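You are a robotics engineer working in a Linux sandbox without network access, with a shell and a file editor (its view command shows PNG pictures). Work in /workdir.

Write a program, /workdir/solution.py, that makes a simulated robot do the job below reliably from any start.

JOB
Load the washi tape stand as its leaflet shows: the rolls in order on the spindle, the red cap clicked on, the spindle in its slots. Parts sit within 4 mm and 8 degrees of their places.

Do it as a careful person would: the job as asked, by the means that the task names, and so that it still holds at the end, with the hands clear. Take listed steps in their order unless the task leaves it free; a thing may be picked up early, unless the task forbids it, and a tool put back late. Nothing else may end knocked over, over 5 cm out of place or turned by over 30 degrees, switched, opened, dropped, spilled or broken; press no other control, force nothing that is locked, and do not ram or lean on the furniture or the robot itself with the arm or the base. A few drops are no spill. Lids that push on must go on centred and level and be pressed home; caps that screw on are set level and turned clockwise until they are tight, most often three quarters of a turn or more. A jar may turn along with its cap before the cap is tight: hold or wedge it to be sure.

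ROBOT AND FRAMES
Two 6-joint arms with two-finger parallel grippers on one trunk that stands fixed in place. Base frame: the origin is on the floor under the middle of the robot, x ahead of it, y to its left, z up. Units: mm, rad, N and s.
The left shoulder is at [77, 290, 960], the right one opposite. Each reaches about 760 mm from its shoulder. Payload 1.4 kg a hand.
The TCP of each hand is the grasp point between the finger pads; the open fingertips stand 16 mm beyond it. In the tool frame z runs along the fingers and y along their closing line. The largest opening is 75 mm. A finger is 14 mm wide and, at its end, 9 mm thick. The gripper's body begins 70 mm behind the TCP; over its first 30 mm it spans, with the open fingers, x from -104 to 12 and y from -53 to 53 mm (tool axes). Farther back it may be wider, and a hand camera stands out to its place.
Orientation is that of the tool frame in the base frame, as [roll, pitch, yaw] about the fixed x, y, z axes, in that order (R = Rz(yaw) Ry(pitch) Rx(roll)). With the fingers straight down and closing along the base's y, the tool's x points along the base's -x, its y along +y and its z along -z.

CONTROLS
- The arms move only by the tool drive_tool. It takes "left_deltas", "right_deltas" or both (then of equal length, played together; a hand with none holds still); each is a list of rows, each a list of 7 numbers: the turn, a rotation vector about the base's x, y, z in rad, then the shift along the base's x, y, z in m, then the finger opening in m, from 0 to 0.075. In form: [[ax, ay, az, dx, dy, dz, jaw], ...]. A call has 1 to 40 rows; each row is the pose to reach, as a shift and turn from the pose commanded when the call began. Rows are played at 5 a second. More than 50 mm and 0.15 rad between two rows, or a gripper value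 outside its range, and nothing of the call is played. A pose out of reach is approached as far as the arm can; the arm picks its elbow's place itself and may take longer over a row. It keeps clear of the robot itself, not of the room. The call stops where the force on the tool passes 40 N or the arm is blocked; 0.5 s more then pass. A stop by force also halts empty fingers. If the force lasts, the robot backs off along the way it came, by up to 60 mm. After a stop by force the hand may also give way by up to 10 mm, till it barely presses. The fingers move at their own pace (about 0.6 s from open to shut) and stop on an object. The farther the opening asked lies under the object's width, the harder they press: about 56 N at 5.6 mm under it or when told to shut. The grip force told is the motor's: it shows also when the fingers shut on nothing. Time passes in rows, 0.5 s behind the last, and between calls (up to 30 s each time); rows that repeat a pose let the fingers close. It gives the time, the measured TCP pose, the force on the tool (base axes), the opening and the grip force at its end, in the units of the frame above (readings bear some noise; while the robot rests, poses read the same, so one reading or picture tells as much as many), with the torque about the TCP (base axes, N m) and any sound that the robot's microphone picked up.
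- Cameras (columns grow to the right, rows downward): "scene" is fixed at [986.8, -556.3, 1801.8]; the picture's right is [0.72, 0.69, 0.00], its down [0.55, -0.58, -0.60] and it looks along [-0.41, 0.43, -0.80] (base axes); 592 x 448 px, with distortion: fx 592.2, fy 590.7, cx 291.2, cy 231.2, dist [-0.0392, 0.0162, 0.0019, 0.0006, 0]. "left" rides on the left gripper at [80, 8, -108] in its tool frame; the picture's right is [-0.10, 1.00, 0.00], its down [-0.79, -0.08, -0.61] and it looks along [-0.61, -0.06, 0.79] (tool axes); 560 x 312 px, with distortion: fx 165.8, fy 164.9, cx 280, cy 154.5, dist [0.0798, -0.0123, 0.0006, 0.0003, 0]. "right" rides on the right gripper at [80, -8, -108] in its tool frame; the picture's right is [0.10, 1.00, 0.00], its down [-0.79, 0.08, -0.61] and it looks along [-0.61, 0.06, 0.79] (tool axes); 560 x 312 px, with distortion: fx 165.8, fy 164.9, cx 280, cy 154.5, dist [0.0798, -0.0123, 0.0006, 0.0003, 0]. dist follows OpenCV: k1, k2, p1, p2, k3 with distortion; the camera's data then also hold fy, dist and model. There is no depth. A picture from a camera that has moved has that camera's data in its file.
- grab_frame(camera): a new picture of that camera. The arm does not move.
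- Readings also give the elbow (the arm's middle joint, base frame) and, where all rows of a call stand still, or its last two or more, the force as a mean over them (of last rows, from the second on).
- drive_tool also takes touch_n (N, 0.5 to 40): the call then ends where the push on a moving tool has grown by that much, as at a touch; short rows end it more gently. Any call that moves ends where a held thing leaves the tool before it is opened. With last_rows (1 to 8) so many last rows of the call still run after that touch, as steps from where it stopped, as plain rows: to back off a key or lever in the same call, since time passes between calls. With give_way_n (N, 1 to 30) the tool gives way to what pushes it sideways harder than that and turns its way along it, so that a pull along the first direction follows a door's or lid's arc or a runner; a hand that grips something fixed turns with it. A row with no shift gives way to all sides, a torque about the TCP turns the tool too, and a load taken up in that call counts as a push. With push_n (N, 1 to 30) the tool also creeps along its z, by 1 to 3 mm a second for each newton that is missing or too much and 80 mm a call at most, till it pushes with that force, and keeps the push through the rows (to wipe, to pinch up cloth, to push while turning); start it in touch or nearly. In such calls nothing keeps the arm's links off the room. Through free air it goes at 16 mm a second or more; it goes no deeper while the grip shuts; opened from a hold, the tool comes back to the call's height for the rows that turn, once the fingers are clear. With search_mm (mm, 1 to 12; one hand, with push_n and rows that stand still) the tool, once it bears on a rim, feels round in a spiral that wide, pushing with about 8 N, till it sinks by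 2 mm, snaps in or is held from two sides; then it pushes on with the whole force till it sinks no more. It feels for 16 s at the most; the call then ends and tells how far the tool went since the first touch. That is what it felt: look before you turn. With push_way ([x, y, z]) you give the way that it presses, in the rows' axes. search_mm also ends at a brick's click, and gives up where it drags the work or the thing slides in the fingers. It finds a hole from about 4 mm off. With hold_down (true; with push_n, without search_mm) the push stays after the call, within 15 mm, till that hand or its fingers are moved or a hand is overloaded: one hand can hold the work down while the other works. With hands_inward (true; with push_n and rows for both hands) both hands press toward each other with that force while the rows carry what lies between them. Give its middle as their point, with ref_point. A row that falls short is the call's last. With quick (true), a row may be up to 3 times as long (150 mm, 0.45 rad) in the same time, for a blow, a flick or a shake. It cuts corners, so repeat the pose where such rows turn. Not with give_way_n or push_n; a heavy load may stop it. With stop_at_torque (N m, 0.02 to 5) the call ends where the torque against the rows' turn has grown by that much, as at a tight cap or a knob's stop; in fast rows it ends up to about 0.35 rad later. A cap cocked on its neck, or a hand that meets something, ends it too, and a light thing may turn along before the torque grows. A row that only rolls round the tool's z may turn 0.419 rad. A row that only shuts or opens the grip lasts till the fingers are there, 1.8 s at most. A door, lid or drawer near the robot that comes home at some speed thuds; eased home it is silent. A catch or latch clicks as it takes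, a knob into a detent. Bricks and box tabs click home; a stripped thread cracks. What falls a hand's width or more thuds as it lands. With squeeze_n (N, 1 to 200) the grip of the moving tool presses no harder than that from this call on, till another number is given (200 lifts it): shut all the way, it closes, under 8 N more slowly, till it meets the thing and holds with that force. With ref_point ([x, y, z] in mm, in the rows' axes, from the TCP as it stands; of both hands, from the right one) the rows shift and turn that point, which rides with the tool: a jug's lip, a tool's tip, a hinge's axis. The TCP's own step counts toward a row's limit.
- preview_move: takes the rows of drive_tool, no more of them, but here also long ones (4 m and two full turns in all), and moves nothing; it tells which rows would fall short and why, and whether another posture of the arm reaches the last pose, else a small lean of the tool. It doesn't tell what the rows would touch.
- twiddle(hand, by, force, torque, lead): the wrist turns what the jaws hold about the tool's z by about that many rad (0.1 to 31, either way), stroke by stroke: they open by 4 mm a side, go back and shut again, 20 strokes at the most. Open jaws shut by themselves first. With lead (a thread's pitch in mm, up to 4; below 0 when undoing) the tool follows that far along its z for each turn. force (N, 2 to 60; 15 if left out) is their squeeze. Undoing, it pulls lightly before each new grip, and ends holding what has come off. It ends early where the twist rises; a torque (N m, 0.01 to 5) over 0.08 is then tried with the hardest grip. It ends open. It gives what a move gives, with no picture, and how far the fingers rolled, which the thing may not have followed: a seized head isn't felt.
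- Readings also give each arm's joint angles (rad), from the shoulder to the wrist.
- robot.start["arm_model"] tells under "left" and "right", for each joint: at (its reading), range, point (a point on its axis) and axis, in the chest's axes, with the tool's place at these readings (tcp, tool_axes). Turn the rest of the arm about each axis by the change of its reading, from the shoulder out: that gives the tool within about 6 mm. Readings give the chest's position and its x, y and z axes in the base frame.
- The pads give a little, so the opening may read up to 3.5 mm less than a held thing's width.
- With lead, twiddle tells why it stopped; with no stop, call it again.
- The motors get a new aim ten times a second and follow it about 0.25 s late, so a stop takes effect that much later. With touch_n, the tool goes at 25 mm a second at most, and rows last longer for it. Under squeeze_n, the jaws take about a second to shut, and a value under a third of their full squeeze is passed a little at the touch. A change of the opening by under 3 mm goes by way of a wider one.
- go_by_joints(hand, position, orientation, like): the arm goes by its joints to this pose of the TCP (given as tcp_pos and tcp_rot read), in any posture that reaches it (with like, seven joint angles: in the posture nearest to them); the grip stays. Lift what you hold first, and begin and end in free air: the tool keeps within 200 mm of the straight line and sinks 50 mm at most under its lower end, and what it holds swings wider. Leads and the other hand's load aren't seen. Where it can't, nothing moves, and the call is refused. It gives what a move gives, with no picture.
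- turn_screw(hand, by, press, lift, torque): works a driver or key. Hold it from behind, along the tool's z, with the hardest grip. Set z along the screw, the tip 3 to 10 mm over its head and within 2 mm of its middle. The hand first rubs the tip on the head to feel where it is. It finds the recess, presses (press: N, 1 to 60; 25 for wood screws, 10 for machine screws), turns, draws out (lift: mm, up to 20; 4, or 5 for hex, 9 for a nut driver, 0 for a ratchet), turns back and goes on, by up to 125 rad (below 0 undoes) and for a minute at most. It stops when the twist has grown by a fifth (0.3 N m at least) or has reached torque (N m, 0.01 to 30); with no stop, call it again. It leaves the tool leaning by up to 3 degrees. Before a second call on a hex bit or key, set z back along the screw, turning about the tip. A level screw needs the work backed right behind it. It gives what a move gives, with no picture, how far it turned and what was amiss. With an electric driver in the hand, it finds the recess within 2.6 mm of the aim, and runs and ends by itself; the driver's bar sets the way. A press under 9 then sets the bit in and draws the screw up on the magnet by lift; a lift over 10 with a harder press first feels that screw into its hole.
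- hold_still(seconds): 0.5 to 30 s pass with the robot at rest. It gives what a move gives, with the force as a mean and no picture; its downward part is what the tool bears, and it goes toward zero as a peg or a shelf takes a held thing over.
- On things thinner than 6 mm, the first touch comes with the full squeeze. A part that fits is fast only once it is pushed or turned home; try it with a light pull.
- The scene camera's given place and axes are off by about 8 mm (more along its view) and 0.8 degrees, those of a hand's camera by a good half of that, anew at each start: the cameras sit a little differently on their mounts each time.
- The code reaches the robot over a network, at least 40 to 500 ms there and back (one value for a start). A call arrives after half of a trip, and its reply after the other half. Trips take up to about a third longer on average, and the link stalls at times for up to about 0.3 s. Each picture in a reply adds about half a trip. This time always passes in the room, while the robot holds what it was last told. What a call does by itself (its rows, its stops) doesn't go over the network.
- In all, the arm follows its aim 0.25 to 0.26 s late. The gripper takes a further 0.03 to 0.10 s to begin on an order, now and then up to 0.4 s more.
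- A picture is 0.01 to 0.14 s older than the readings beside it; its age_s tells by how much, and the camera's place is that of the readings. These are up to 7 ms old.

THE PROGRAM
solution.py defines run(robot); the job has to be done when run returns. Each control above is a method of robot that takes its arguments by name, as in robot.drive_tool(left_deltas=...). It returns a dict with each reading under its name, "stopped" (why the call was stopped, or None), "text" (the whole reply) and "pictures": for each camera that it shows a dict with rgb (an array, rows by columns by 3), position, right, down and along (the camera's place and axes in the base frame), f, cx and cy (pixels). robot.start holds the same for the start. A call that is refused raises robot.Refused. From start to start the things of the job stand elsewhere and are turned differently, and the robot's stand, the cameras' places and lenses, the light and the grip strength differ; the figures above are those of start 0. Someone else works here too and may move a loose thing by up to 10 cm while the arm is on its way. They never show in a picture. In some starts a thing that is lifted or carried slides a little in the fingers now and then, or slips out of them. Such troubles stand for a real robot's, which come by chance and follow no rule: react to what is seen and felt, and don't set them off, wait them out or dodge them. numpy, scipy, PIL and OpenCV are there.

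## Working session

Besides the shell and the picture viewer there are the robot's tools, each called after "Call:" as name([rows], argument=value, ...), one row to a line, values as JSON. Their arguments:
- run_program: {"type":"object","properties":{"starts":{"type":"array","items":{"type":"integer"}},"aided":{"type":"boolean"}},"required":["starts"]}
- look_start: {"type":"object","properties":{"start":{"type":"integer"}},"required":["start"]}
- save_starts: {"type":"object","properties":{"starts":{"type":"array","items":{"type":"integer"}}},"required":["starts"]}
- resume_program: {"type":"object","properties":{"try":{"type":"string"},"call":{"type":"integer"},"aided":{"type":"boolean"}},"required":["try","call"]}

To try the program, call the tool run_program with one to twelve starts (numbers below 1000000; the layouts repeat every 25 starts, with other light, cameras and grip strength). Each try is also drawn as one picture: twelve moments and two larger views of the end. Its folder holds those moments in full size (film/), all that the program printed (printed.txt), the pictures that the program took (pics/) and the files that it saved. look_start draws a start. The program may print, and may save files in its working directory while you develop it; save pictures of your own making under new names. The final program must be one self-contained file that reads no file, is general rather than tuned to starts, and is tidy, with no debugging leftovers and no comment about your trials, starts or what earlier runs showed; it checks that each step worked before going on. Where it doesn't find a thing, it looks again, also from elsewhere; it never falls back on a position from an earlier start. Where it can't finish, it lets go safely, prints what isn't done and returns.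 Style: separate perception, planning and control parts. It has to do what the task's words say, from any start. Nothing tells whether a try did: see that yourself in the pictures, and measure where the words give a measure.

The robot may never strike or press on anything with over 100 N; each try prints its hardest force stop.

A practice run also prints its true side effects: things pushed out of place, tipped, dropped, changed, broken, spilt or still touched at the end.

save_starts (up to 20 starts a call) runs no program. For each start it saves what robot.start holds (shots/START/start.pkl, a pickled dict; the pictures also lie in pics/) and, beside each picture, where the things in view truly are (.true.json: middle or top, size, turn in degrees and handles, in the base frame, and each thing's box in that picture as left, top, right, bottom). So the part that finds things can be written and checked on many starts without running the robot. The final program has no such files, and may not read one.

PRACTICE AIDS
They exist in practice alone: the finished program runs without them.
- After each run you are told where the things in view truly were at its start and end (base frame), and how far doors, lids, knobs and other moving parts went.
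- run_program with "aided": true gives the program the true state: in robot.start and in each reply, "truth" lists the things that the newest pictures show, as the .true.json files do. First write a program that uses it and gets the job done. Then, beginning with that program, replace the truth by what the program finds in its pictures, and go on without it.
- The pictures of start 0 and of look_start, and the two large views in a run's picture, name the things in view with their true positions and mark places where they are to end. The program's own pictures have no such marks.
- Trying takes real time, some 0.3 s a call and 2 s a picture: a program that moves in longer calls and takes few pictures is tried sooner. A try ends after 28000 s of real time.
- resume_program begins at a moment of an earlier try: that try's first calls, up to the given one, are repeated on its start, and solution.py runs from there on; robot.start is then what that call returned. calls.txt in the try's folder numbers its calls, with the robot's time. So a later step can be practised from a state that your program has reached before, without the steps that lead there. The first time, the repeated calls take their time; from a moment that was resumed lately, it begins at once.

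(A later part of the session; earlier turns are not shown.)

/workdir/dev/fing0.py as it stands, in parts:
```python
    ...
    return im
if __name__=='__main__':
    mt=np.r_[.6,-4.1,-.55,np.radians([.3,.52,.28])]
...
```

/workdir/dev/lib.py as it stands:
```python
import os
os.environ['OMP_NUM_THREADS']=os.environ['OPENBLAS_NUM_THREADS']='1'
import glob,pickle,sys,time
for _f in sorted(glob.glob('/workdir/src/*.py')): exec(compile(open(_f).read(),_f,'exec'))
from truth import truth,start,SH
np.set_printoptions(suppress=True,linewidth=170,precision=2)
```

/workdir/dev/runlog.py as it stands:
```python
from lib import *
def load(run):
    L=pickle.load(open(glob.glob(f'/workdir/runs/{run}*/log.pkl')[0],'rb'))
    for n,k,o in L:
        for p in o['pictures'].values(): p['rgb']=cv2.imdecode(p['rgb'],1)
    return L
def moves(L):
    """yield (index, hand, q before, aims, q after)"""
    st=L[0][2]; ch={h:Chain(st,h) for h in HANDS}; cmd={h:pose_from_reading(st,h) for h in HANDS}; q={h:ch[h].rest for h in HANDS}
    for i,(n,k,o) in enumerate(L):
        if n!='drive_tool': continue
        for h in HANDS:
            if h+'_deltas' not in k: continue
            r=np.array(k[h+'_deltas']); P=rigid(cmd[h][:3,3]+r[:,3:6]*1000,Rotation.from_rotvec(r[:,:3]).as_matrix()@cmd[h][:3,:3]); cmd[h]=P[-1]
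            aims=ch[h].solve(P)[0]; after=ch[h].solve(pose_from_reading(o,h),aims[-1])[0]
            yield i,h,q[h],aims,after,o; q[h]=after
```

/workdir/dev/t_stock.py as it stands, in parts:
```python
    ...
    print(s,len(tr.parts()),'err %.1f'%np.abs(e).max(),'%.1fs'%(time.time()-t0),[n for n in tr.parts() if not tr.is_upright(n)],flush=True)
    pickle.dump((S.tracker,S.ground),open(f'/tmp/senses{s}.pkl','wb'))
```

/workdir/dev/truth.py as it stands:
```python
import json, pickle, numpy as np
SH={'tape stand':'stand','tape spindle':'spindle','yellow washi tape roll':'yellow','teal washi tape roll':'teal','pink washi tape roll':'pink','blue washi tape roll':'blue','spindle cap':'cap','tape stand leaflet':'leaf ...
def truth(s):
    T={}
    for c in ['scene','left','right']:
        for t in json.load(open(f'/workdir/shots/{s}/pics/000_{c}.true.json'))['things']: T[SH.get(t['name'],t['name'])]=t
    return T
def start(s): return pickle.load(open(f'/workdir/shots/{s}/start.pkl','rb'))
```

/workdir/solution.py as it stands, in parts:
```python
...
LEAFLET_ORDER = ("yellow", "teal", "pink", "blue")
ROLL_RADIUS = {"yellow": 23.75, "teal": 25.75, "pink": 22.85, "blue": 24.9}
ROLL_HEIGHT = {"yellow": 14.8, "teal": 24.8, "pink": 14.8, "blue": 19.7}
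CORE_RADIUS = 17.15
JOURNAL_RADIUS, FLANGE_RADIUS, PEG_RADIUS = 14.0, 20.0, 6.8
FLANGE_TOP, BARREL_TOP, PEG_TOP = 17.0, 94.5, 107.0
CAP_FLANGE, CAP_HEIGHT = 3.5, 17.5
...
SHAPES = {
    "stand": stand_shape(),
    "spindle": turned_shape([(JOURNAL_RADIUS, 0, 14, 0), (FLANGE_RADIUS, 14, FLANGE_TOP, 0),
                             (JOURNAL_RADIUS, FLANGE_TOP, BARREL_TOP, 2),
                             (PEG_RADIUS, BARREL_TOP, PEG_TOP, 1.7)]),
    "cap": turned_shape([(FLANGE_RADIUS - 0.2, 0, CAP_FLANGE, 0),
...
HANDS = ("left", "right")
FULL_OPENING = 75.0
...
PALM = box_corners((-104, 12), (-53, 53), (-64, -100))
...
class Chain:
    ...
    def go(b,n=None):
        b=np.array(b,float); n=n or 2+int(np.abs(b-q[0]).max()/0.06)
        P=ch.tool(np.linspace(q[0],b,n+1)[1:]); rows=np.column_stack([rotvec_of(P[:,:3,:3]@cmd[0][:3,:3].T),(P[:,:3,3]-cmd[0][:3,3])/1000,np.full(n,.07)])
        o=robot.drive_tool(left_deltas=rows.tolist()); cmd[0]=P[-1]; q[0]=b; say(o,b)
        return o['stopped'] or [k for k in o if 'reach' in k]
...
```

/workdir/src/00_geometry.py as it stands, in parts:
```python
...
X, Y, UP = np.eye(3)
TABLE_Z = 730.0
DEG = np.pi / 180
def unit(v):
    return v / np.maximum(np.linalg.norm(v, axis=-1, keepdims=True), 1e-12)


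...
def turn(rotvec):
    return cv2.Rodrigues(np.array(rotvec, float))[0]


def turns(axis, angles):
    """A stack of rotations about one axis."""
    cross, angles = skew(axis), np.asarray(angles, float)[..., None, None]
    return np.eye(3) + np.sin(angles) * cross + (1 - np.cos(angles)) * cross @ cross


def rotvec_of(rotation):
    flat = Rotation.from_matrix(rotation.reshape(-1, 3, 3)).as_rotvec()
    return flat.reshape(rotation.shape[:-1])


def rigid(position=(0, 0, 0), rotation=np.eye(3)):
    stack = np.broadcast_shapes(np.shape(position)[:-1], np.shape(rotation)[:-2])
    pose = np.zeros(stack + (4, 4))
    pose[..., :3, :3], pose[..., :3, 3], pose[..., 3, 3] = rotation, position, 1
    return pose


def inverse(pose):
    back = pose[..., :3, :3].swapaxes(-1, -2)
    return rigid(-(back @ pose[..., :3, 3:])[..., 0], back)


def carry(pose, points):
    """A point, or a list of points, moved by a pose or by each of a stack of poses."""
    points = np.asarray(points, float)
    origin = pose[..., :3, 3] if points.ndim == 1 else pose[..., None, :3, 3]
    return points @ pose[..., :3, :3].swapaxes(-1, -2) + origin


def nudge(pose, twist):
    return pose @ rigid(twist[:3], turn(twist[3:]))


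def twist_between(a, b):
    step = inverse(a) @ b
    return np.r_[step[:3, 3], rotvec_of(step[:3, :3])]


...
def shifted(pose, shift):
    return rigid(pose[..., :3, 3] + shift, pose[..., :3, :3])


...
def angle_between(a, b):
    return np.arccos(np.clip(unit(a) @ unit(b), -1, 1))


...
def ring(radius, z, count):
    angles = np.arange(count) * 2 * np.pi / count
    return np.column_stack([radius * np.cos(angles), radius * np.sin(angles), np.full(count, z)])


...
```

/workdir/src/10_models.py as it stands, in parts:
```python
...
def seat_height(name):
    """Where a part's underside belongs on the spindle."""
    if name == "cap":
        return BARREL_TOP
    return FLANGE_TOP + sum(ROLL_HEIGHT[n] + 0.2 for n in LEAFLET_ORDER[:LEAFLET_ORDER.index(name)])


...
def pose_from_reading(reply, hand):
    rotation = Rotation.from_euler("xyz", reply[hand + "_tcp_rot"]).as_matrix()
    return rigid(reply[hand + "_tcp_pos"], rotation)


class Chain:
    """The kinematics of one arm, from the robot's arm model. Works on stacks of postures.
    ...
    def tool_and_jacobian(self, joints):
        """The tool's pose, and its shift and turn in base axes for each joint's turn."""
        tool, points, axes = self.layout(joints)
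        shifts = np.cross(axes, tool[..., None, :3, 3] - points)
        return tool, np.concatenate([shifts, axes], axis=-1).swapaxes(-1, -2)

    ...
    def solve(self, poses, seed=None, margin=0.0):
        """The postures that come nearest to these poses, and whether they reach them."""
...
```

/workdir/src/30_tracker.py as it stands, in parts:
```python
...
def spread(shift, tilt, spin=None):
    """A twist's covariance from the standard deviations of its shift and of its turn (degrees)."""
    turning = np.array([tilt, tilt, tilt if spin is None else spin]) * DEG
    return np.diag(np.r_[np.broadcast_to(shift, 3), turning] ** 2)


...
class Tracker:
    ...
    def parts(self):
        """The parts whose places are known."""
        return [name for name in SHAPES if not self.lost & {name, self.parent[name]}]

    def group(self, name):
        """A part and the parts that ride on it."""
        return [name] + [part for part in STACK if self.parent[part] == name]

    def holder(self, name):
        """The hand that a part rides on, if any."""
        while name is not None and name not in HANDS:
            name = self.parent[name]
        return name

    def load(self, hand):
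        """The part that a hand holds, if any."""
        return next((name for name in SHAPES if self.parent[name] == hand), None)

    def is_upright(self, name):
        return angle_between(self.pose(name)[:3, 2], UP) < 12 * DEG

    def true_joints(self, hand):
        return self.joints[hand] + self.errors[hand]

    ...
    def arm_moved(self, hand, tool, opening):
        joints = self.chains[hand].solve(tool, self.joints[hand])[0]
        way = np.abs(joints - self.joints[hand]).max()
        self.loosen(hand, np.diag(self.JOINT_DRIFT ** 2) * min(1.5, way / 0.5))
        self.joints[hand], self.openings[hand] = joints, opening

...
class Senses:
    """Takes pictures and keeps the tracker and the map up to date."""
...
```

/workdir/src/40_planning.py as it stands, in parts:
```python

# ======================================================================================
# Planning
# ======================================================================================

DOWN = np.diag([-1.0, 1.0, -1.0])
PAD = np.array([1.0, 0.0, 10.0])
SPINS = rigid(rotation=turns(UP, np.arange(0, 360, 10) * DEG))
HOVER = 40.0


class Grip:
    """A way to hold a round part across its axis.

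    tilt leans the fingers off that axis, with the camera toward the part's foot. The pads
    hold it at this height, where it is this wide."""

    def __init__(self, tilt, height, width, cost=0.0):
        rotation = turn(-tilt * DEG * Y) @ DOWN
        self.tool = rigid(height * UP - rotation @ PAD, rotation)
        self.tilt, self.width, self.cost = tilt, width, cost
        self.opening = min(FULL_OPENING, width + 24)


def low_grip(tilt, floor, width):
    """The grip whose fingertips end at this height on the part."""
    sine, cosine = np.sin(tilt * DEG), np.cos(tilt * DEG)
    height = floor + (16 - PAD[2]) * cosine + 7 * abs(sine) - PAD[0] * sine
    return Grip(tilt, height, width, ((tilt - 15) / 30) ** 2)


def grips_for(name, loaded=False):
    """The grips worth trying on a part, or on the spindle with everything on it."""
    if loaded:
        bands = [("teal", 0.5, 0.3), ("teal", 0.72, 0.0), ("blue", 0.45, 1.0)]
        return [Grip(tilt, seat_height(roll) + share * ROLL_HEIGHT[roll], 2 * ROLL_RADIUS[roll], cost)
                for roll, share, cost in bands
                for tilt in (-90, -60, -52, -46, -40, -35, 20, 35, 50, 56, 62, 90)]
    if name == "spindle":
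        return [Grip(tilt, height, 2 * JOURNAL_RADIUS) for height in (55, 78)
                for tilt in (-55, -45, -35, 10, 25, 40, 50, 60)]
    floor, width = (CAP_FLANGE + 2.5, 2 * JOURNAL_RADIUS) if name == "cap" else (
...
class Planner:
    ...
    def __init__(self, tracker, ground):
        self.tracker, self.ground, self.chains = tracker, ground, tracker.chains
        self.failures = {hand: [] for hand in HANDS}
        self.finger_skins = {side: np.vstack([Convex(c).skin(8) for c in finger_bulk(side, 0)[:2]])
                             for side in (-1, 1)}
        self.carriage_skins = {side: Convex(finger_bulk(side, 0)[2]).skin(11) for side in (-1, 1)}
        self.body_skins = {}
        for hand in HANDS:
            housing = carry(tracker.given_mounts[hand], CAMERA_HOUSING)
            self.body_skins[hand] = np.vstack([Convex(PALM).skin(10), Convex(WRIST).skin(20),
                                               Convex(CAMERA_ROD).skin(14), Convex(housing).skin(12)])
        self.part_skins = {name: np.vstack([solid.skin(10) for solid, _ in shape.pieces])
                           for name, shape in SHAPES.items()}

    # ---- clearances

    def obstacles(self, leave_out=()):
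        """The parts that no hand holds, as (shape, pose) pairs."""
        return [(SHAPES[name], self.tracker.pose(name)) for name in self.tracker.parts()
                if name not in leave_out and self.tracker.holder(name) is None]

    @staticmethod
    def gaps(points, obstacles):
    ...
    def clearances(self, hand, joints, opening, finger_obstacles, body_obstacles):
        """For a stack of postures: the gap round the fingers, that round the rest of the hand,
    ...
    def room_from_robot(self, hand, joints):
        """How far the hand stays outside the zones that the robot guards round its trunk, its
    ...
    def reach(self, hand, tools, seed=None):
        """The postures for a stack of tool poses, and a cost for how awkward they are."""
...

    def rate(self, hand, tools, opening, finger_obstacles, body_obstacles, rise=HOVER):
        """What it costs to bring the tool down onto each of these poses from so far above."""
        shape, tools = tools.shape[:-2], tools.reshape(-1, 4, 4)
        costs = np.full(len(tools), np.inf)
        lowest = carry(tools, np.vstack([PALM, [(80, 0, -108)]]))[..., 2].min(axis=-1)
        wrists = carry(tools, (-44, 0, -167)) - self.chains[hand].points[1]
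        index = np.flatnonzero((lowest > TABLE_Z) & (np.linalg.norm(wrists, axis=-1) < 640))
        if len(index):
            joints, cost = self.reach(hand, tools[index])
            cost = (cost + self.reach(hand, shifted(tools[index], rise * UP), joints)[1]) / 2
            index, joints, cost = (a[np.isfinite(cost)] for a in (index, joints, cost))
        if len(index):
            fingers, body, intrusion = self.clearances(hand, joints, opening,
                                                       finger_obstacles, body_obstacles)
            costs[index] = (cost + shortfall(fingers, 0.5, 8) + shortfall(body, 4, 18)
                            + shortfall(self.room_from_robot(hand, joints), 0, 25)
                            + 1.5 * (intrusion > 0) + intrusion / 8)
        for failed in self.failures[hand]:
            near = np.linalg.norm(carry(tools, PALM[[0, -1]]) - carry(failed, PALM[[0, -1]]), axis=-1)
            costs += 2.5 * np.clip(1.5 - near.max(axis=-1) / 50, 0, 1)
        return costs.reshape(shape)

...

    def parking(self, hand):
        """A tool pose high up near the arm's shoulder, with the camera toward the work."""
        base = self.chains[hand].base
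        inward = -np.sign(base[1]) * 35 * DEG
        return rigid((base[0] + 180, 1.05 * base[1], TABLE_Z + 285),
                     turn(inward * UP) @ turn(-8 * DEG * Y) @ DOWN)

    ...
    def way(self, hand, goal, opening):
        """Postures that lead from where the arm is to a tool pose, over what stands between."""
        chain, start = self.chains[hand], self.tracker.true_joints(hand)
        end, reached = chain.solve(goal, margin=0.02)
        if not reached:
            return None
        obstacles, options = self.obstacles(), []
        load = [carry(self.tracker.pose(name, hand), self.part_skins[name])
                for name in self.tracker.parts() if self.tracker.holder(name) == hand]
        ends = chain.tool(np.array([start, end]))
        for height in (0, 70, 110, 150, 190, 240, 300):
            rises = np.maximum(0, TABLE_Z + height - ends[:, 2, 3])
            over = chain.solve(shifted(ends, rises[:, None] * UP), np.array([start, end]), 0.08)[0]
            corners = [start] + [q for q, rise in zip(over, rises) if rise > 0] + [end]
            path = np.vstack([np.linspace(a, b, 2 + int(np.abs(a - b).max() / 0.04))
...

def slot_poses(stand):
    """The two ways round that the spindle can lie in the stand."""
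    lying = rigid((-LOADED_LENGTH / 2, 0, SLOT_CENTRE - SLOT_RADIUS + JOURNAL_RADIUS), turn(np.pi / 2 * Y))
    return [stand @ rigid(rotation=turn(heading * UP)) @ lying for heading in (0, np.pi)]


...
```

```bash
cd /workdir && python3 - <<'EOF'
old=open('src/40_planning.py').read()
mid=old[old.index("    # ---- clearances"):old.index("    def rate(self")]
way=old[old.index("    def parking(self"):old.index("def slot_poses")]
head='''

# ======================================================================================
# Planning
# ======================================================================================

DOWN = np.diag([-1.0, 1.0, -1.0])
PAD = np.array([1.0, 0.0, 10.0])
FINGERTIP = np.array([0.0, 0.0, 16.0])
SPINS = rigid(rotation=turns(UP, np.arange(0, 360, 10) * DEG))


class Grip:
    """A way to hold a round part: the tool's pose on it, and how wide it is between the pads."""

    def __init__(self, tool, width, cost=0.0, opening=None):
        self.tool, self.width, self.cost = tool, width, cost
        self.opening = min(FULL_OPENING, width + 24) if opening is None else opening
        self.tilt = angle_between(tool[:3, 2], -UP) / DEG


def grip_at(tilt, height, width, cost=0.0):
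    """The pads at this height; the fingers lean off the axis with the camera toward the foot."""
    rotation = turn(-tilt * DEG * Y) @ DOWN
    return Grip(rigid(height * UP - rotation @ PAD, rotation), width, cost)


def low_grip(tilt, floor, width):
    """The grip whose fingertips end at this height on the part."""
    sine, cosine = np.sin(tilt * DEG), np.cos(tilt * DEG)
    height = floor + (FINGERTIP[2] - PAD[2]) * cosine + 7 * abs(sine) - PAD[0] * sine
    return grip_at(tilt, height, width, ((tilt - 15) / 30) ** 2)


def hook(tilt, roll, height):
    """Shut fingertips that reach this far down into a roll's core and bear on its near wall."""
    rotation = turn(-tilt * DEG * Y) @ DOWN @ turn(roll * DEG * UP)
    tip = (7 * np.tan(tilt * DEG) + 9 / np.cos(tilt * DEG) - CORE_RADIUS, 0, height)
    return Grip(rigid(tip - rotation @ FINGERTIP, rotation), 0, (roll / 90) ** 2 / 2, opening=0)


def grips_for(members, upright=True):
    """The grips worth trying on a part; members are the part and those that ride on it."""
    name, barrel = members[0], 2 * JOURNAL_RADIUS
    if "cap" in members[1:]:
        bands = [("teal", 0.5, 0.3), ("teal", 0.72, 0.0), ("blue", 0.45, 1.0)]
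        return [grip_at(tilt, seat_height(roll) + share * ROLL_HEIGHT[roll], 2 * ROLL_RADIUS[roll], cost)
                for roll, share, cost in bands
                for tilt in (-90, -60, -52, -46, -40, -35, 20, 35, 50, 56, 62, 90)]
    if name == "spindle":
        bare = seat_height(STACK[len(members) - 1])
        if bare > BARREL_TOP - 15:
            return [low_grip(tilt, BARREL_TOP + 2, 2 * PEG_RADIUS) for tilt in (-40, 0, 20, 40, 55)]
        return [grip_at(tilt, max(bare + 12, 76), barrel, abs(tilt) / 90)
                for tilt in (-60, -50, -40, -30, 10, 25, 40, 50, 60, 70)]
    if name == "cap":
        floor, width, middle = CAP_FLANGE + 2.5, barrel, (CAP_FLANGE + CAP_HEIGHT) / 2 + 1
    else:
        floor, width = max(3.0, ROLL_HEIGHT[name] - 17), 2 * ROLL_RADIUS[name]
        middle = ROLL_HEIGHT[name] / 2
    if upright:
        return [low_grip(tilt, floor, width) for tilt in (5, 12, 20, 28, 35, 41, 46, 50, 53)]
    return [grip_at(tilt, middle, width) for tilt in (-75, -55, -40, 40, 50, 60, 75, 90)]


def unwieldiness(name, grip):
    """What it costs to fit a part with this grip: a slanted hand gives way as it presses."""
    if name != "cap":
        return 0.0
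    return np.inf if grip.tilt > 44 else (max(0.0, grip.tilt - 20) / 10) ** 2


def shortfall(gap, least, ample):
    """A cost that is zero for an ample gap, grows as it narrows, and is infinite below the least."""
    return np.where(gap < least, np.inf, 3 * np.clip((ample - gap) / (ample - least), 0, 1) ** 2)


def least(costs):
    """The index of the smallest cost."""
    return np.unravel_index(costs.argmin(), costs.shape)


class Move:
    """What a hand is to do next with a part: "pick" it, "drag" it, "set down" or "deliver" it.

    tool is where the hand goes for that, goal where the part goes, and cost covers all the
    moves up to the delivery."""

    def __init__(self, action=None, cost=np.inf, hand=None, grip=None, tool=None, goal=None):
        self.action, self.cost, self.hand = action, cost, hand
        self.grip, self.tool, self.goal = grip, tool, goal

    def __lt__(self, other):
        return self.cost < other.cost


class Planner:
    """Chooses postures and ways that the arms can reach without touching what they shouldn't."""

    GOOD_ENOUGH, DETOUR, DRAG = 4.0, 2.0, 55.0

    def __init__(self, tracker, ground):
        self.tracker, self.ground, self.chains = tracker, ground, tracker.chains
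        self.failures = {hand: [] for hand in HANDS}
        self.first_places = [tracker.pose(name)[:3, 3] for name in tracker.parts()]
'''
init=old[old.index("        self.finger_skins = "):old.index("    # ---- clearances")]
body='''    def rate(self, hand, tools, rises, opening, finger_obstacles, body_obstacles):
        """What it costs to bring the tool down onto each of these poses from so far above."""
        costs = np.full(len(tools), np.inf)
        lowest = carry(tools, np.vstack([PALM, [(80, 0, -108)]]))[..., 2].min(axis=-1)
        wrists = carry(tools, (-44, 0, -167)) - self.chains[hand].points[1]
        index = np.flatnonzero((lowest > TABLE_Z) & (np.linalg.norm(wrists, axis=-1) < 640))
        if len(index):
            joints, cost = self.reach(hand, tools[index])
            above = shifted(tools[index], rises[index, None] * UP)
            cost = (cost + self.reach(hand, above, joints)[1]) / 2
            index, joints, cost = (a[np.isfinite(cost)] for a in (index, joints, cost))
        if len(index):
            fingers, body, intrusion = self.clearances(hand, joints, opening,
                                                       finger_obstacles, body_obstacles)
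            costs[index] = (cost + shortfall(fingers, 0.5, 8) + shortfall(body, 4, 18)
                            + shortfall(self.room_from_robot(hand, joints), 0, 25)
                            + 1.5 * (intrusion > 0) + intrusion / 8)
        for failed in self.failures[hand]:
            near = np.linalg.norm(carry(tools, PALM[[0, -1]]) - carry(failed, PALM[[0, -1]]), axis=-1)
            costs += 2.5 * np.clip(1.5 - near.max(axis=-1) / 50, 0, 1)
        return costs

    def members_at(self, name, pose):
        """A part and its riders as (shape, pose) pairs, with the part at this pose."""
        return [(SHAPES[member], pose @ self.tracker.pose(member, name))
                for member in self.tracker.group(name)]

    def headroom(self, name, pose, tools):
        """How far the tool must rise from these poses for its fingertips to clear a part."""
        top = max(carry(at, shape.corners)[:, 2].max() for shape, at in self.members_at(name, pose))
        return np.maximum(25, top + 28 - tools[..., 2, 3])

    def holds(self, name, poses, grips, wanted=True, rise=0.0, opening=None):
        """By hand, grip and pose of a part: the least cost of holding it so, and the tool's pose.
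        wanted tells by hand and grip which ones to work out."""
        costs = np.full((len(HANDS), len(grips), len(poses)), np.inf)
        tools = np.zeros(costs.shape + (4, 4))
        others = self.obstacles(self.tracker.group(name))
        opening = max(grip.opening for grip in grips) if opening is None else opening
        for h, row in enumerate(np.broadcast_to(wanted, costs.shape[:2])):
            chosen = np.flatnonzero(row)
            for p, pose in enumerate(poses if len(chosen) else ()):
                options = np.concatenate([pose @ SPINS @ grips[g].tool for g in chosen])
                rises = np.maximum(rise, self.headroom(name, pose, options))
                rated = self.rate(HANDS[h], options, rises, opening, others,
                                  others + self.members_at(name, pose)).reshape(len(chosen), -1)
                costs[h, chosen, p] = rated.min(axis=1)
                tools[h, chosen, p] = options[rated.argmin(axis=1) + len(SPINS) * np.arange(len(chosen))]
        return costs, tools

    # ---- moves

    def releases(self, name, goals, grips, wanted, rise=0.0):
        """Like holds, for poses where the part is let go."""
        return self.holds(name, goals, grips, wanted, rise, max(grip.width for grip in grips) + 12)

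    def deliveries(self, name, goals, grips, wanted, rise):
        costs, tools = self.releases(name, goals, grips, wanted, rise)
        return costs + np.array([[unwieldiness(name, grip)] for grip in grips]), tools

    def room_at(self, name, places):
        """The gap that a part would have round it at these places on the table."""
        rim = ring(SHAPES[name].corners[:, 0].max(), 8, 12)
        points = np.asarray(places)[..., None, :] + rim
        gaps = self.gaps(points, self.obstacles(self.tracker.group(name)))
        return np.where(self.ground.intrusion(points).max(axis=-1) > 0, 0, gaps)

    def spots(self, name):
        """Roomy places among those where the kit stood, where a part can be set down."""
        pairs = itertools.combinations_with_replacement(self.first_places, 2)
        places = np.array([(*(a + b)[:2] / 2, TABLE_Z) for a, b in pairs])
        merit = np.minimum(self.room_at(name, places), 45) - np.abs(places[:, 0] - 430) / 10
        spots = []
        for place in places[np.argsort(-merit)]:
            if self.room_at(name, place) > 15 and all(np.linalg.norm(place - s) > 50 for s in spots):
                spots.append(place)
        return [rigid(place) for place in spots[:6]]

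    def stopovers(self, name, goals, rise):
        """Places where a part can change hands or grips, and the cost of going on from each."""
        spots, grips = self.spots(name), grips_for(self.tracker.group(name))
        onward = self.deliveries(name, goals, grips, True, rise)[0].min(axis=2, keepdims=True)
        picks = self.holds(name, spots, grips, np.isfinite(onward[..., 0]))[0]
        costs = picks + onward + np.array([[grip.cost] for grip in grips])
        return spots, costs.min(axis=(0, 1)) + self.DETOUR

    def next_move(self, name, goals, rise=0.0):
        """The next move toward one of a part's goal poses, which it is lowered onto by rise."""
        if self.tracker.holder(name):
            return self._carry_on(name, goals, rise)
        move = self._pick(name, goals, rise)
        if move.cost > 2 * self.GOOD_ENOUGH and name in LEAFLET_ORDER and self.tracker.is_upright(name):
            move = min(move, self._drag(name))
        return move

    def _pick(self, name, goals, rise):
        grips = grips_for(self.tracker.group(name), self.tracker.is_upright(name))
        picks, tools = self.holds(name, [self.tracker.pose(name)], grips)
        picks = picks[..., 0] + [grip.cost for grip in grips]
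        usable = np.isfinite(picks)
        onward = self.deliveries(name, goals, grips, usable, rise)[0].min(axis=2)
        if usable.any() and (picks + onward).min() > picks.min() + self.GOOD_ENOUGH:
            spots, later = self.stopovers(name, goals, rise)
            costs = self.releases(name, spots, grips, usable)[0] + later
            onward = np.minimum(onward, costs.min(axis=2, initial=np.inf))
        h, g = least(picks + onward)
        return Move("pick", picks[h, g] + onward[h, g], HANDS[h], grips[g], tools[h, g, 0])

    def _drag(self, name):
        """Hook a roll that lies too far off and pull it toward an arm."""
        pose, best = self.tracker.pose(name), Move()
        hooks = [hook(tilt, roll, ROLL_HEIGHT[name] - 7)
                 for tilt in (36, 44, 50, 56) for roll in (-90, -45, 0, 45, 90)]
        costs, tools = self.holds(name, [pose], hooks)
        for h, g in np.argwhere(np.isfinite(costs[..., 0])):
            tool, hand = tools[h, g, 0], HANDS[h]
            inward = unit((self.chains[hand].base - pose[:3, 3]) * (1, 1, 0))
            for angle in (0, -20, 20, -40, 40):
                pull = self.DRAG * turn(angle * DEG * UP) @ inward
                shifts = np.linspace(0, 1, 5)[1:, None] * pull
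                room = self.room_at(name, pose[:3, 3] + shifts)
                others = self.obstacles([name])
                along = self.rate(hand, shifted(tool, shifts), np.full(4, 25), 0, others, others)
                cost = (2 * self.GOOD_ENOUGH + (costs[h, g, 0] + along.max()) / 4 + hooks[g].cost
                        + shortfall(room.min(), 2, 20) + 2 * angle_between(-pull, tool[:3, 2] * (1, 1, 0)))
                best = min(best, Move("drag", cost, hand, hooks[g], tool, shifted(pose, pull)))
        return best

    def _carry_on(self, name, goals, rise):
        hand = self.tracker.holder(name)
        grip = Grip(self.tracker.pose(hand, name), self.tracker.openings[hand])
        costs, tools = self.deliveries(name, goals, [grip], [[h == hand] for h in HANDS], rise)
        index = least(costs)
        move = Move("deliver", costs[index], hand, grip, tools[index], goals[index[2]])
        if move.cost > self.GOOD_ENOUGH:
            move = min(move, self.set_down(name, *self.stopovers(name, goals, rise)))
        return move

    def set_down(self, name, spots, later=0.0):
        """The best of these spots for a held part, given what it costs to go on from each."""
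        hand = self.tracker.holder(name)
        grip = Grip(self.tracker.pose(hand, name), self.tracker.openings[hand])
        costs, tools = self.releases(name, spots, [grip], [[h == hand] for h in HANDS])
        if not costs.size:
            return Move()
        index = least(costs + later)
        return Move("set down", (costs + later)[index], hand, grip, tools[index], spots[index[2]])

'''
way=way.replace('''        end, reached = chain.solve(goal, margin=0.02)
        if not reached:
            return None
''','''        end = chain.solve(goal, margin=0.02)[0]
        if np.linalg.norm(carry(chain.tool(end), PALM) - carry(goal, PALM), axis=1).max() > 20:
            return None
''')
tail=old[old.index("def slot_poses"):]
open('src/40_planning.py','w').write(head+init+mid+body+way+tail)
EOF
cat > dev/t_plan.py <<'EOF'
from lib import *
import os
class R: pass
def senses(s):
    f=f'/tmp/senses{s}.pkl'
    if not os.path.exists(f):
        r=R(); r.start=st=start(s); S=Senses(r,{h:Chain(st,h) for h in HANDS}); pickle.dump((S.tracker,S.ground),open(f,'wb'))
    return pickle.load(open(f,'rb'))
def bring(P,n,goals,rise):
    tr=P.tracker; o=''
    for i in range(7):
        m=P.next_move(n,goals,rise)
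        if not np.isfinite(m.cost): return o+' FAIL',False
        if i==0: o+=f"{m.cost:.1f}"
        if m.action=='pick': tr.put(n,m.hand,inverse(m.grip.tool),spread(1,1)); o+=f"{m.hand[0]}{m.grip.tilt:.0f}"
        elif m.action in('drag','set down'): tr.put(n,None,m.goal,spread(1,1)); o+='/'+m.action.upper()+'/'
        else: return o,True
    return o+' LOOP',False
def whole(P):
    tr=P.tracker; o=''
    for n in STACK:
        h=seat_height(n); goals=[shifted(tr.pose('spindle'),(h+d)*UP) for d in ((2,) if h>30 else (2,10,18))]
        o+=f" {n[:2]} "+bring(P,n,goals,PEG_TOP+15-h)[0]
        tr.put(n,'spindle',rigid(h*UP),spread(1,1))
    return o+' | '+bring(P,'spindle',slot_poses(tr.pose('stand')),45)[0]
if __name__=='__main__':
  for s in map(int,sys.argv[1:]):
    tr,g=senses(s); t0=time.time()
    print(s,whole(Planner(tr,g)),'%.0fs'%(time.time()-t0),flush=True)
EOF
cd dev && (python3 t_plan.py $(seq 0 2 24) > a.txt 2>&1 & python3 t_plan.py $(seq 1 2 24) > b.txt 2>&1; wait); cat a.txt b.txt | sort -n
```

```text
0  ye 0.5l35 te 1.1r46 pi 0.5l12 bl 0.2l20 ca 0.0l12 | 0.8l40 18s
1  ye 0.3l28 te 0.8r41 pi 1.4r41 bl 0.4l5 ca 0.6l5 | 0.9l40 19s
2  ye 0.3l28 te 0.0l20 pi 0.5l20 bl 0.1l20 ca 0.1l20 | 0.5l62 16s
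3  ye 0.3l28 te 0.0l20 pi 0.5l12 bl 0.2l12 ca 0.0l12 | 1.0r62 18s
4  ye 3.1l46 te 0.0r20 pi 1.0r20 bl 0.1r12 ca 2.0l12/SET DOWN/r12 | 1.1r46 29s
5  ye 0.3r28 te 0.2l28 pi 1.7l46 bl 0.3l28 ca 0.0r20 | 1.6l46 17s
6  ye 1.7l35 te 0.0r20 pi 0.8l20 bl 0.1l12 ca 0.0l12 | 1.8l35 12s
7  ye 0.4l28 te 0.4r28 pi 0.5l20 bl 0.3l20 ca 0.3l12 | 0.8l46 18s
8  ye 0.9r41 te 0.0r20 pi 0.5r12 bl 0.1l12 ca 0.0l12 | 0.8r40 16s
9  ye 10.0/DRAG/l41 te 0.0r20 pi 0.5l20 bl 0.1r12 ca 0.0l12 | 0.7r46 17s
10  ye 1.3l41 te 0.1l20 pi 0.5r20 bl 0.1l12 ca 0.0l20 | 0.6l46 17s
11  ye 2.5l46 te 0.1r20 pi 0.5r20 bl 0.6l35 ca 0.0r20 | 0.7r40 13s
12  ye 0.8r41 te 0.3r20 pi 0.5l12 bl 0.1l20 ca 0.0r12 | 0.3l46 18s
13  ye 0.5l35 te 0.7r35 pi 0.7l28 bl 0.4r28 ca 0.6l20 | 0.4l62 17s
14  ye 0.4l28 te 2.9l28 pi 0.7l28 bl 0.8l41 ca 0.8l28 | 2.7l46 13s
15  ye 1.0l41 te 1.8r50 pi 0.7l28 bl 2.2r50 ca 0.9l28 | 1.2r62 12s
16  ye 0.3l28 te 0.0r20 pi 0.5l12 bl 0.4l28 ca 0.0l12 | 0.4l40 19s
17  ye 0.3r28 te 0.1r20 pi 0.5r20 bl 0.1r20 ca 0.0r20 | 1.0r46 21s
18  ye 0.4l28 te 0.8l41 pi 0.5l12 bl 0.4l28 ca 0.0l12 | 0.6l40 14s
19  ye 0.3r28 te 0.3r28 pi 1.3l41 bl 0.1l12 ca 0.0l20 | 0.3r62 21s
20  ye 8.8r20 te 10.0/DRAG//DRAG/l41 pi 0.5l12 bl 0.1l12 ca 0.0l20 | 0.5r46 36s
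21  ye 0.3l28 te 0.0l20 pi 0.6l12 bl 1.8l46 ca 0.0l12 | 0.3l40 22s
22  ye 0.3r28 te 0.0r20 pi 1.1l35 bl 0.7r35 ca 0.0r20 | 0.9l62 16s
23  ye 1.1l41 te 0.5r35 pi 0.9r35 bl 0.5r35 ca 2.7r35 | 0.6r62 16s
24  ye 0.3r28 te 0.0r20 pi 0.5r20 bl 0.1l20 ca 2.7r35 | 0.6l62 21s
```

```bash
cd /workdir && cat > src/50_control.py <<'EOF'


# ======================================================================================
# Control
# ======================================================================================

class Setback(Exception):
    """A step did not go as planned."""


class Arm:
    """Moves one arm. Its joints are soft and stick, so each aim leads its goal by the lag
    that friction and load cause, and that lag is learnt as the arm moves."""

    STIFFNESS = np.array([80, 80, 80, 10, 10, 10]) * 1000.0
    FRICTION = np.array([0.007, 0.022, 0.019, 0.019, 0.013, 0.012])
    RUN_UP = np.array([0.016, 0.025, 0.025, 0.025, 0.025, 0.025])

    def __init__(self, robot, hand, tracker):
        self.robot, self.hand, self.tracker, self.chain = robot, hand, tracker, tracker.chains[hand]
        self.command, self.command_known = pose_from_reading(robot.start, hand), True
        self.jaw = FULL_OPENING
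        self.friction, self.sag = self.FRICTION.copy(), np.zeros(6)
        self.weight = 0.0
        self.sounds = ""

    @property
    def joints(self):
        return self.tracker.joints[self.hand]

    @property
    def opening(self):
        return self.tracker.openings[self.hand]

    def tool(self):
        return self.tracker.pose(self.hand)

    def _note(self, reply):
        self.sounds += str(reply.get("heard", ""))
        for hand in HANDS:
            self.tracker.arm_moved(hand, pose_from_reading(reply, hand), reply[hand + "_gripper_width"])

    def _send(self, poses):
        """Play tool poses as rows."""
        for first in range(0, len(poses), 40):
            part = poses[first:first + 40]
            rows = np.column_stack([rotvec_of(part[:, :3, :3] @ self.command[:3, :3].T),
                                    (part[:, :3, 3] - self.command[:3, 3]) / 1000,
                                    np.full(len(part), self.jaw / 1000)])
            try:
                reply = self.robot.drive_tool(**{self.hand + "_deltas": rows.tolist()})
            except self.robot.Refused as refusal:
                raise Setback(f"the {self.hand} arm refused a move: {refusal}") from refusal
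            self._note(reply)
            self.command = part[-1]
            trouble = reply["stopped"] or next((key for key in reply if "out of reach" in key), None)
            if trouble:
                self.command, self.command_known = pose_from_reading(reply, self.hand), False
                raise Setback(f"the {self.hand} arm did not finish a move: {trouble}")

    def _play(self, aims):
        """Play joint aims, split where they lie too far apart for one row."""
        aims = np.clip(aims, self.chain.low - 0.02 * (np.arange(6) == 2) + 0.005, self.chain.high - 0.005)
        poses, last = [], self.command
        for pose in self.chain.tool(aims):
            twist = twist_between(last, pose)
            count = int(max(np.linalg.norm(twist[:3]) / 48, np.linalg.norm(twist[3:]) / 0.145)) + 1
            poses += [nudge(last, twist * (i + 1) / count) for i in range(count)]
            last = pose
        self._send(np.array(poses))

    def _bearing(self, path, push=0.0):
        """The aims that hold these postures against the load's weight and push down so hard."""
        lever = self.chain.tool_and_jacobian(path)[1][..., 2, :]
        return path + self.sag + lever * (self.weight - push) / self.STIFFNESS

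    def _follow(self, path):
        """Run through postures (as read) and come to rest on the last."""
        steps = np.diff(np.vstack([self.joints, path]), axis=0)
        moving = np.abs(steps).sum(axis=0) > 0.003
        aims = self._bearing(path)
        led = aims + np.sign(steps) * moving * self.friction
        self._play(np.vstack([led, led[-1], aims[-1]]))

    def _learn(self, goal, directions):
        miss = np.clip(goal - self.joints, -0.02, 0.02)
        self.sag = np.clip(self.sag + 0.35 * miss * np.abs(directions), -0.04, 0.04)
        self.friction = np.clip(self.friction + 0.3 * miss * directions,
                                0.3 * self.FRICTION, 2.5 * self.FRICTION)

    def _posture_for(self, tool, exact=True):
        joints, reached = self.chain.solve(tool, self.tracker.true_joints(self.hand))
        if exact and not np.all(reached):
            raise Setback(f"the {self.hand} arm can't reach there")
        return joints - self.tracker.errors[self.hand]

    def travel(self, corners):
        """Go through free air by way of these true postures, easing in and out of each leg."""
        path = []
        corners = corners - self.tracker.errors[self.hand]
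        for a, b in zip(corners, corners[1:]):
            twist = twist_between(*self.chain.tool(np.array([a, b])))
            count = 2 + int(max(np.linalg.norm(twist[:3]) / 26, np.abs(b - a).max() / 0.09))
            shares = np.arange(1, count + 1) / count
            path.append(a + np.outer((shares + (1 - np.cos(np.pi * shares)) / 2) / 2, b - a))
        self._follow(np.vstack(path))

    def glide(self, tool, step=6.0, exact=True):
        """Take the tool straight to a pose, so many mm a row."""
        start = self.tool()
        twist = twist_between(start, tool)
        count = 1 + int(max(np.linalg.norm(twist[:3]), 150 * np.linalg.norm(twist[3:])) / step)
        poses = np.array([nudge(start, twist * (i + 1) / count) for i in range(count)])
        self._follow(self._posture_for(poses, exact))

    def rise(self, height, step=12.0):
        """Go straight up, or as nearly so as the arm can."""
        self.glide(shifted(self.tool(), height * UP), step, exact=False)

    def settle(self, tool, tolerance=0.8):
        """Come to rest on a pose exactly, with a run-up in the way that the joints will go on down."""
        goal = self._posture_for(tool)
        onward = np.linalg.solve(self.chain.tool_and_jacobian(goal)[1], np.r_[-UP, 0, 0, 0])
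        directions = np.where(onward < -1e-4, -1, 1)
        for _ in range(3):
            leads = [-self.friction - self.RUN_UP] * 2 + [
                self.friction - share * self.RUN_UP for share in (1, 0.5, 0, 0)] + [0]
            self._play(np.array([self._bearing(goal) + directions * lead for lead in leads]))
            self._learn(goal, directions)
            if np.linalg.norm(self.tool()[:3, 3] - tool[:3, 3]) < tolerance:
                break

    def press(self, tool, force):
        """Push straight down with this force where the tool is to be at this pose."""
        goal = self._posture_for(tool)
        self._play(np.array([self._bearing(goal, share * force) for share in (0.7, 0.8, 0.9, 1, 1)]))

    def set_jaw(self, opening):
        self.jaw = float(np.clip(opening, 0, FULL_OPENING))
        self._send(np.array([self.command] * 2))

    def pause(self, seconds):
        self._note(self.robot.hold_still(seconds=seconds))

    def anchor(self):
        """After a stop the commanded pose is uncertain: give it anew, in free air."""
        if not self.command_known:
            pose = self.chain.tool(self.joints)
            try:
                self._note(self.robot.go_by_joints(
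                    hand=self.hand, position=pose[:3, 3].tolist(),
                    orientation=Rotation.from_matrix(pose[:3, :3]).as_euler("xyz").tolist()))
            except self.robot.Refused:
                return
            self.command, self.command_known = pose, True
EOF
grep -h "'heard'" runs/*/trace.txt | sed 's/.*heard/heard/' | cut -c1-60 | sort | uniq -c; python3 - <<'EOF'
import sys; sys.path.insert(0,'/workdir/dev')
from runlog import *
L=load('011_start12')
print(L[137][2]['text'][-900:])
EOF
```

```text
      1 heard': 'snap', 'stops so far': 2, 'stopped in row 5 (right 
      4 heard': 'snap'}
t: 265.6
left_tcp_pos: [250.8, 309.1, 1018.8]
left_tcp_rot: [3.113, 0.194, 2.536]
left_force: [0.3, 0.2, 0.0]
left_moment: [0.03, 0.02, 0.0]
left_gripper_width: 63.1
left_gripper_force: 0.1
left_joint angles: [0.007, -0.318, 0.0, 1.92, 1.363, 1.485, -0.588]
left_elbow: [-1.7, 302.7, 1213.5]
right_tcp_pos: [366.1, 78.4, 848.7]
right_tcp_rot: [3.112, 0.239, -2.423]
right_force: [0.5, -0.7, 7.0]
right_moment: [-0.15, -0.02, -0.01]
right_gripper_width: 26.7
right_gripper_force: 52.2
right_joint angles: [0.88, 0.871, 0.0, 1.089, 0.941, 1.58, 0.155]
right_elbow: [197.6, -130.9, 1130.4]
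right joints allow a turn about the tool's z of: [1.92, -2.269]
chest position: [-0.3, -0.0, 960.0]
chest axes: [[1.0, 0.0, 0.0001], [0.0, 1.0, 0.0], [-0.0001, 0.0, 1.0]]
stops so far: 1
stopped in row 5 (right hand): the arm was blocked; the commanded pose is now the measured one
```

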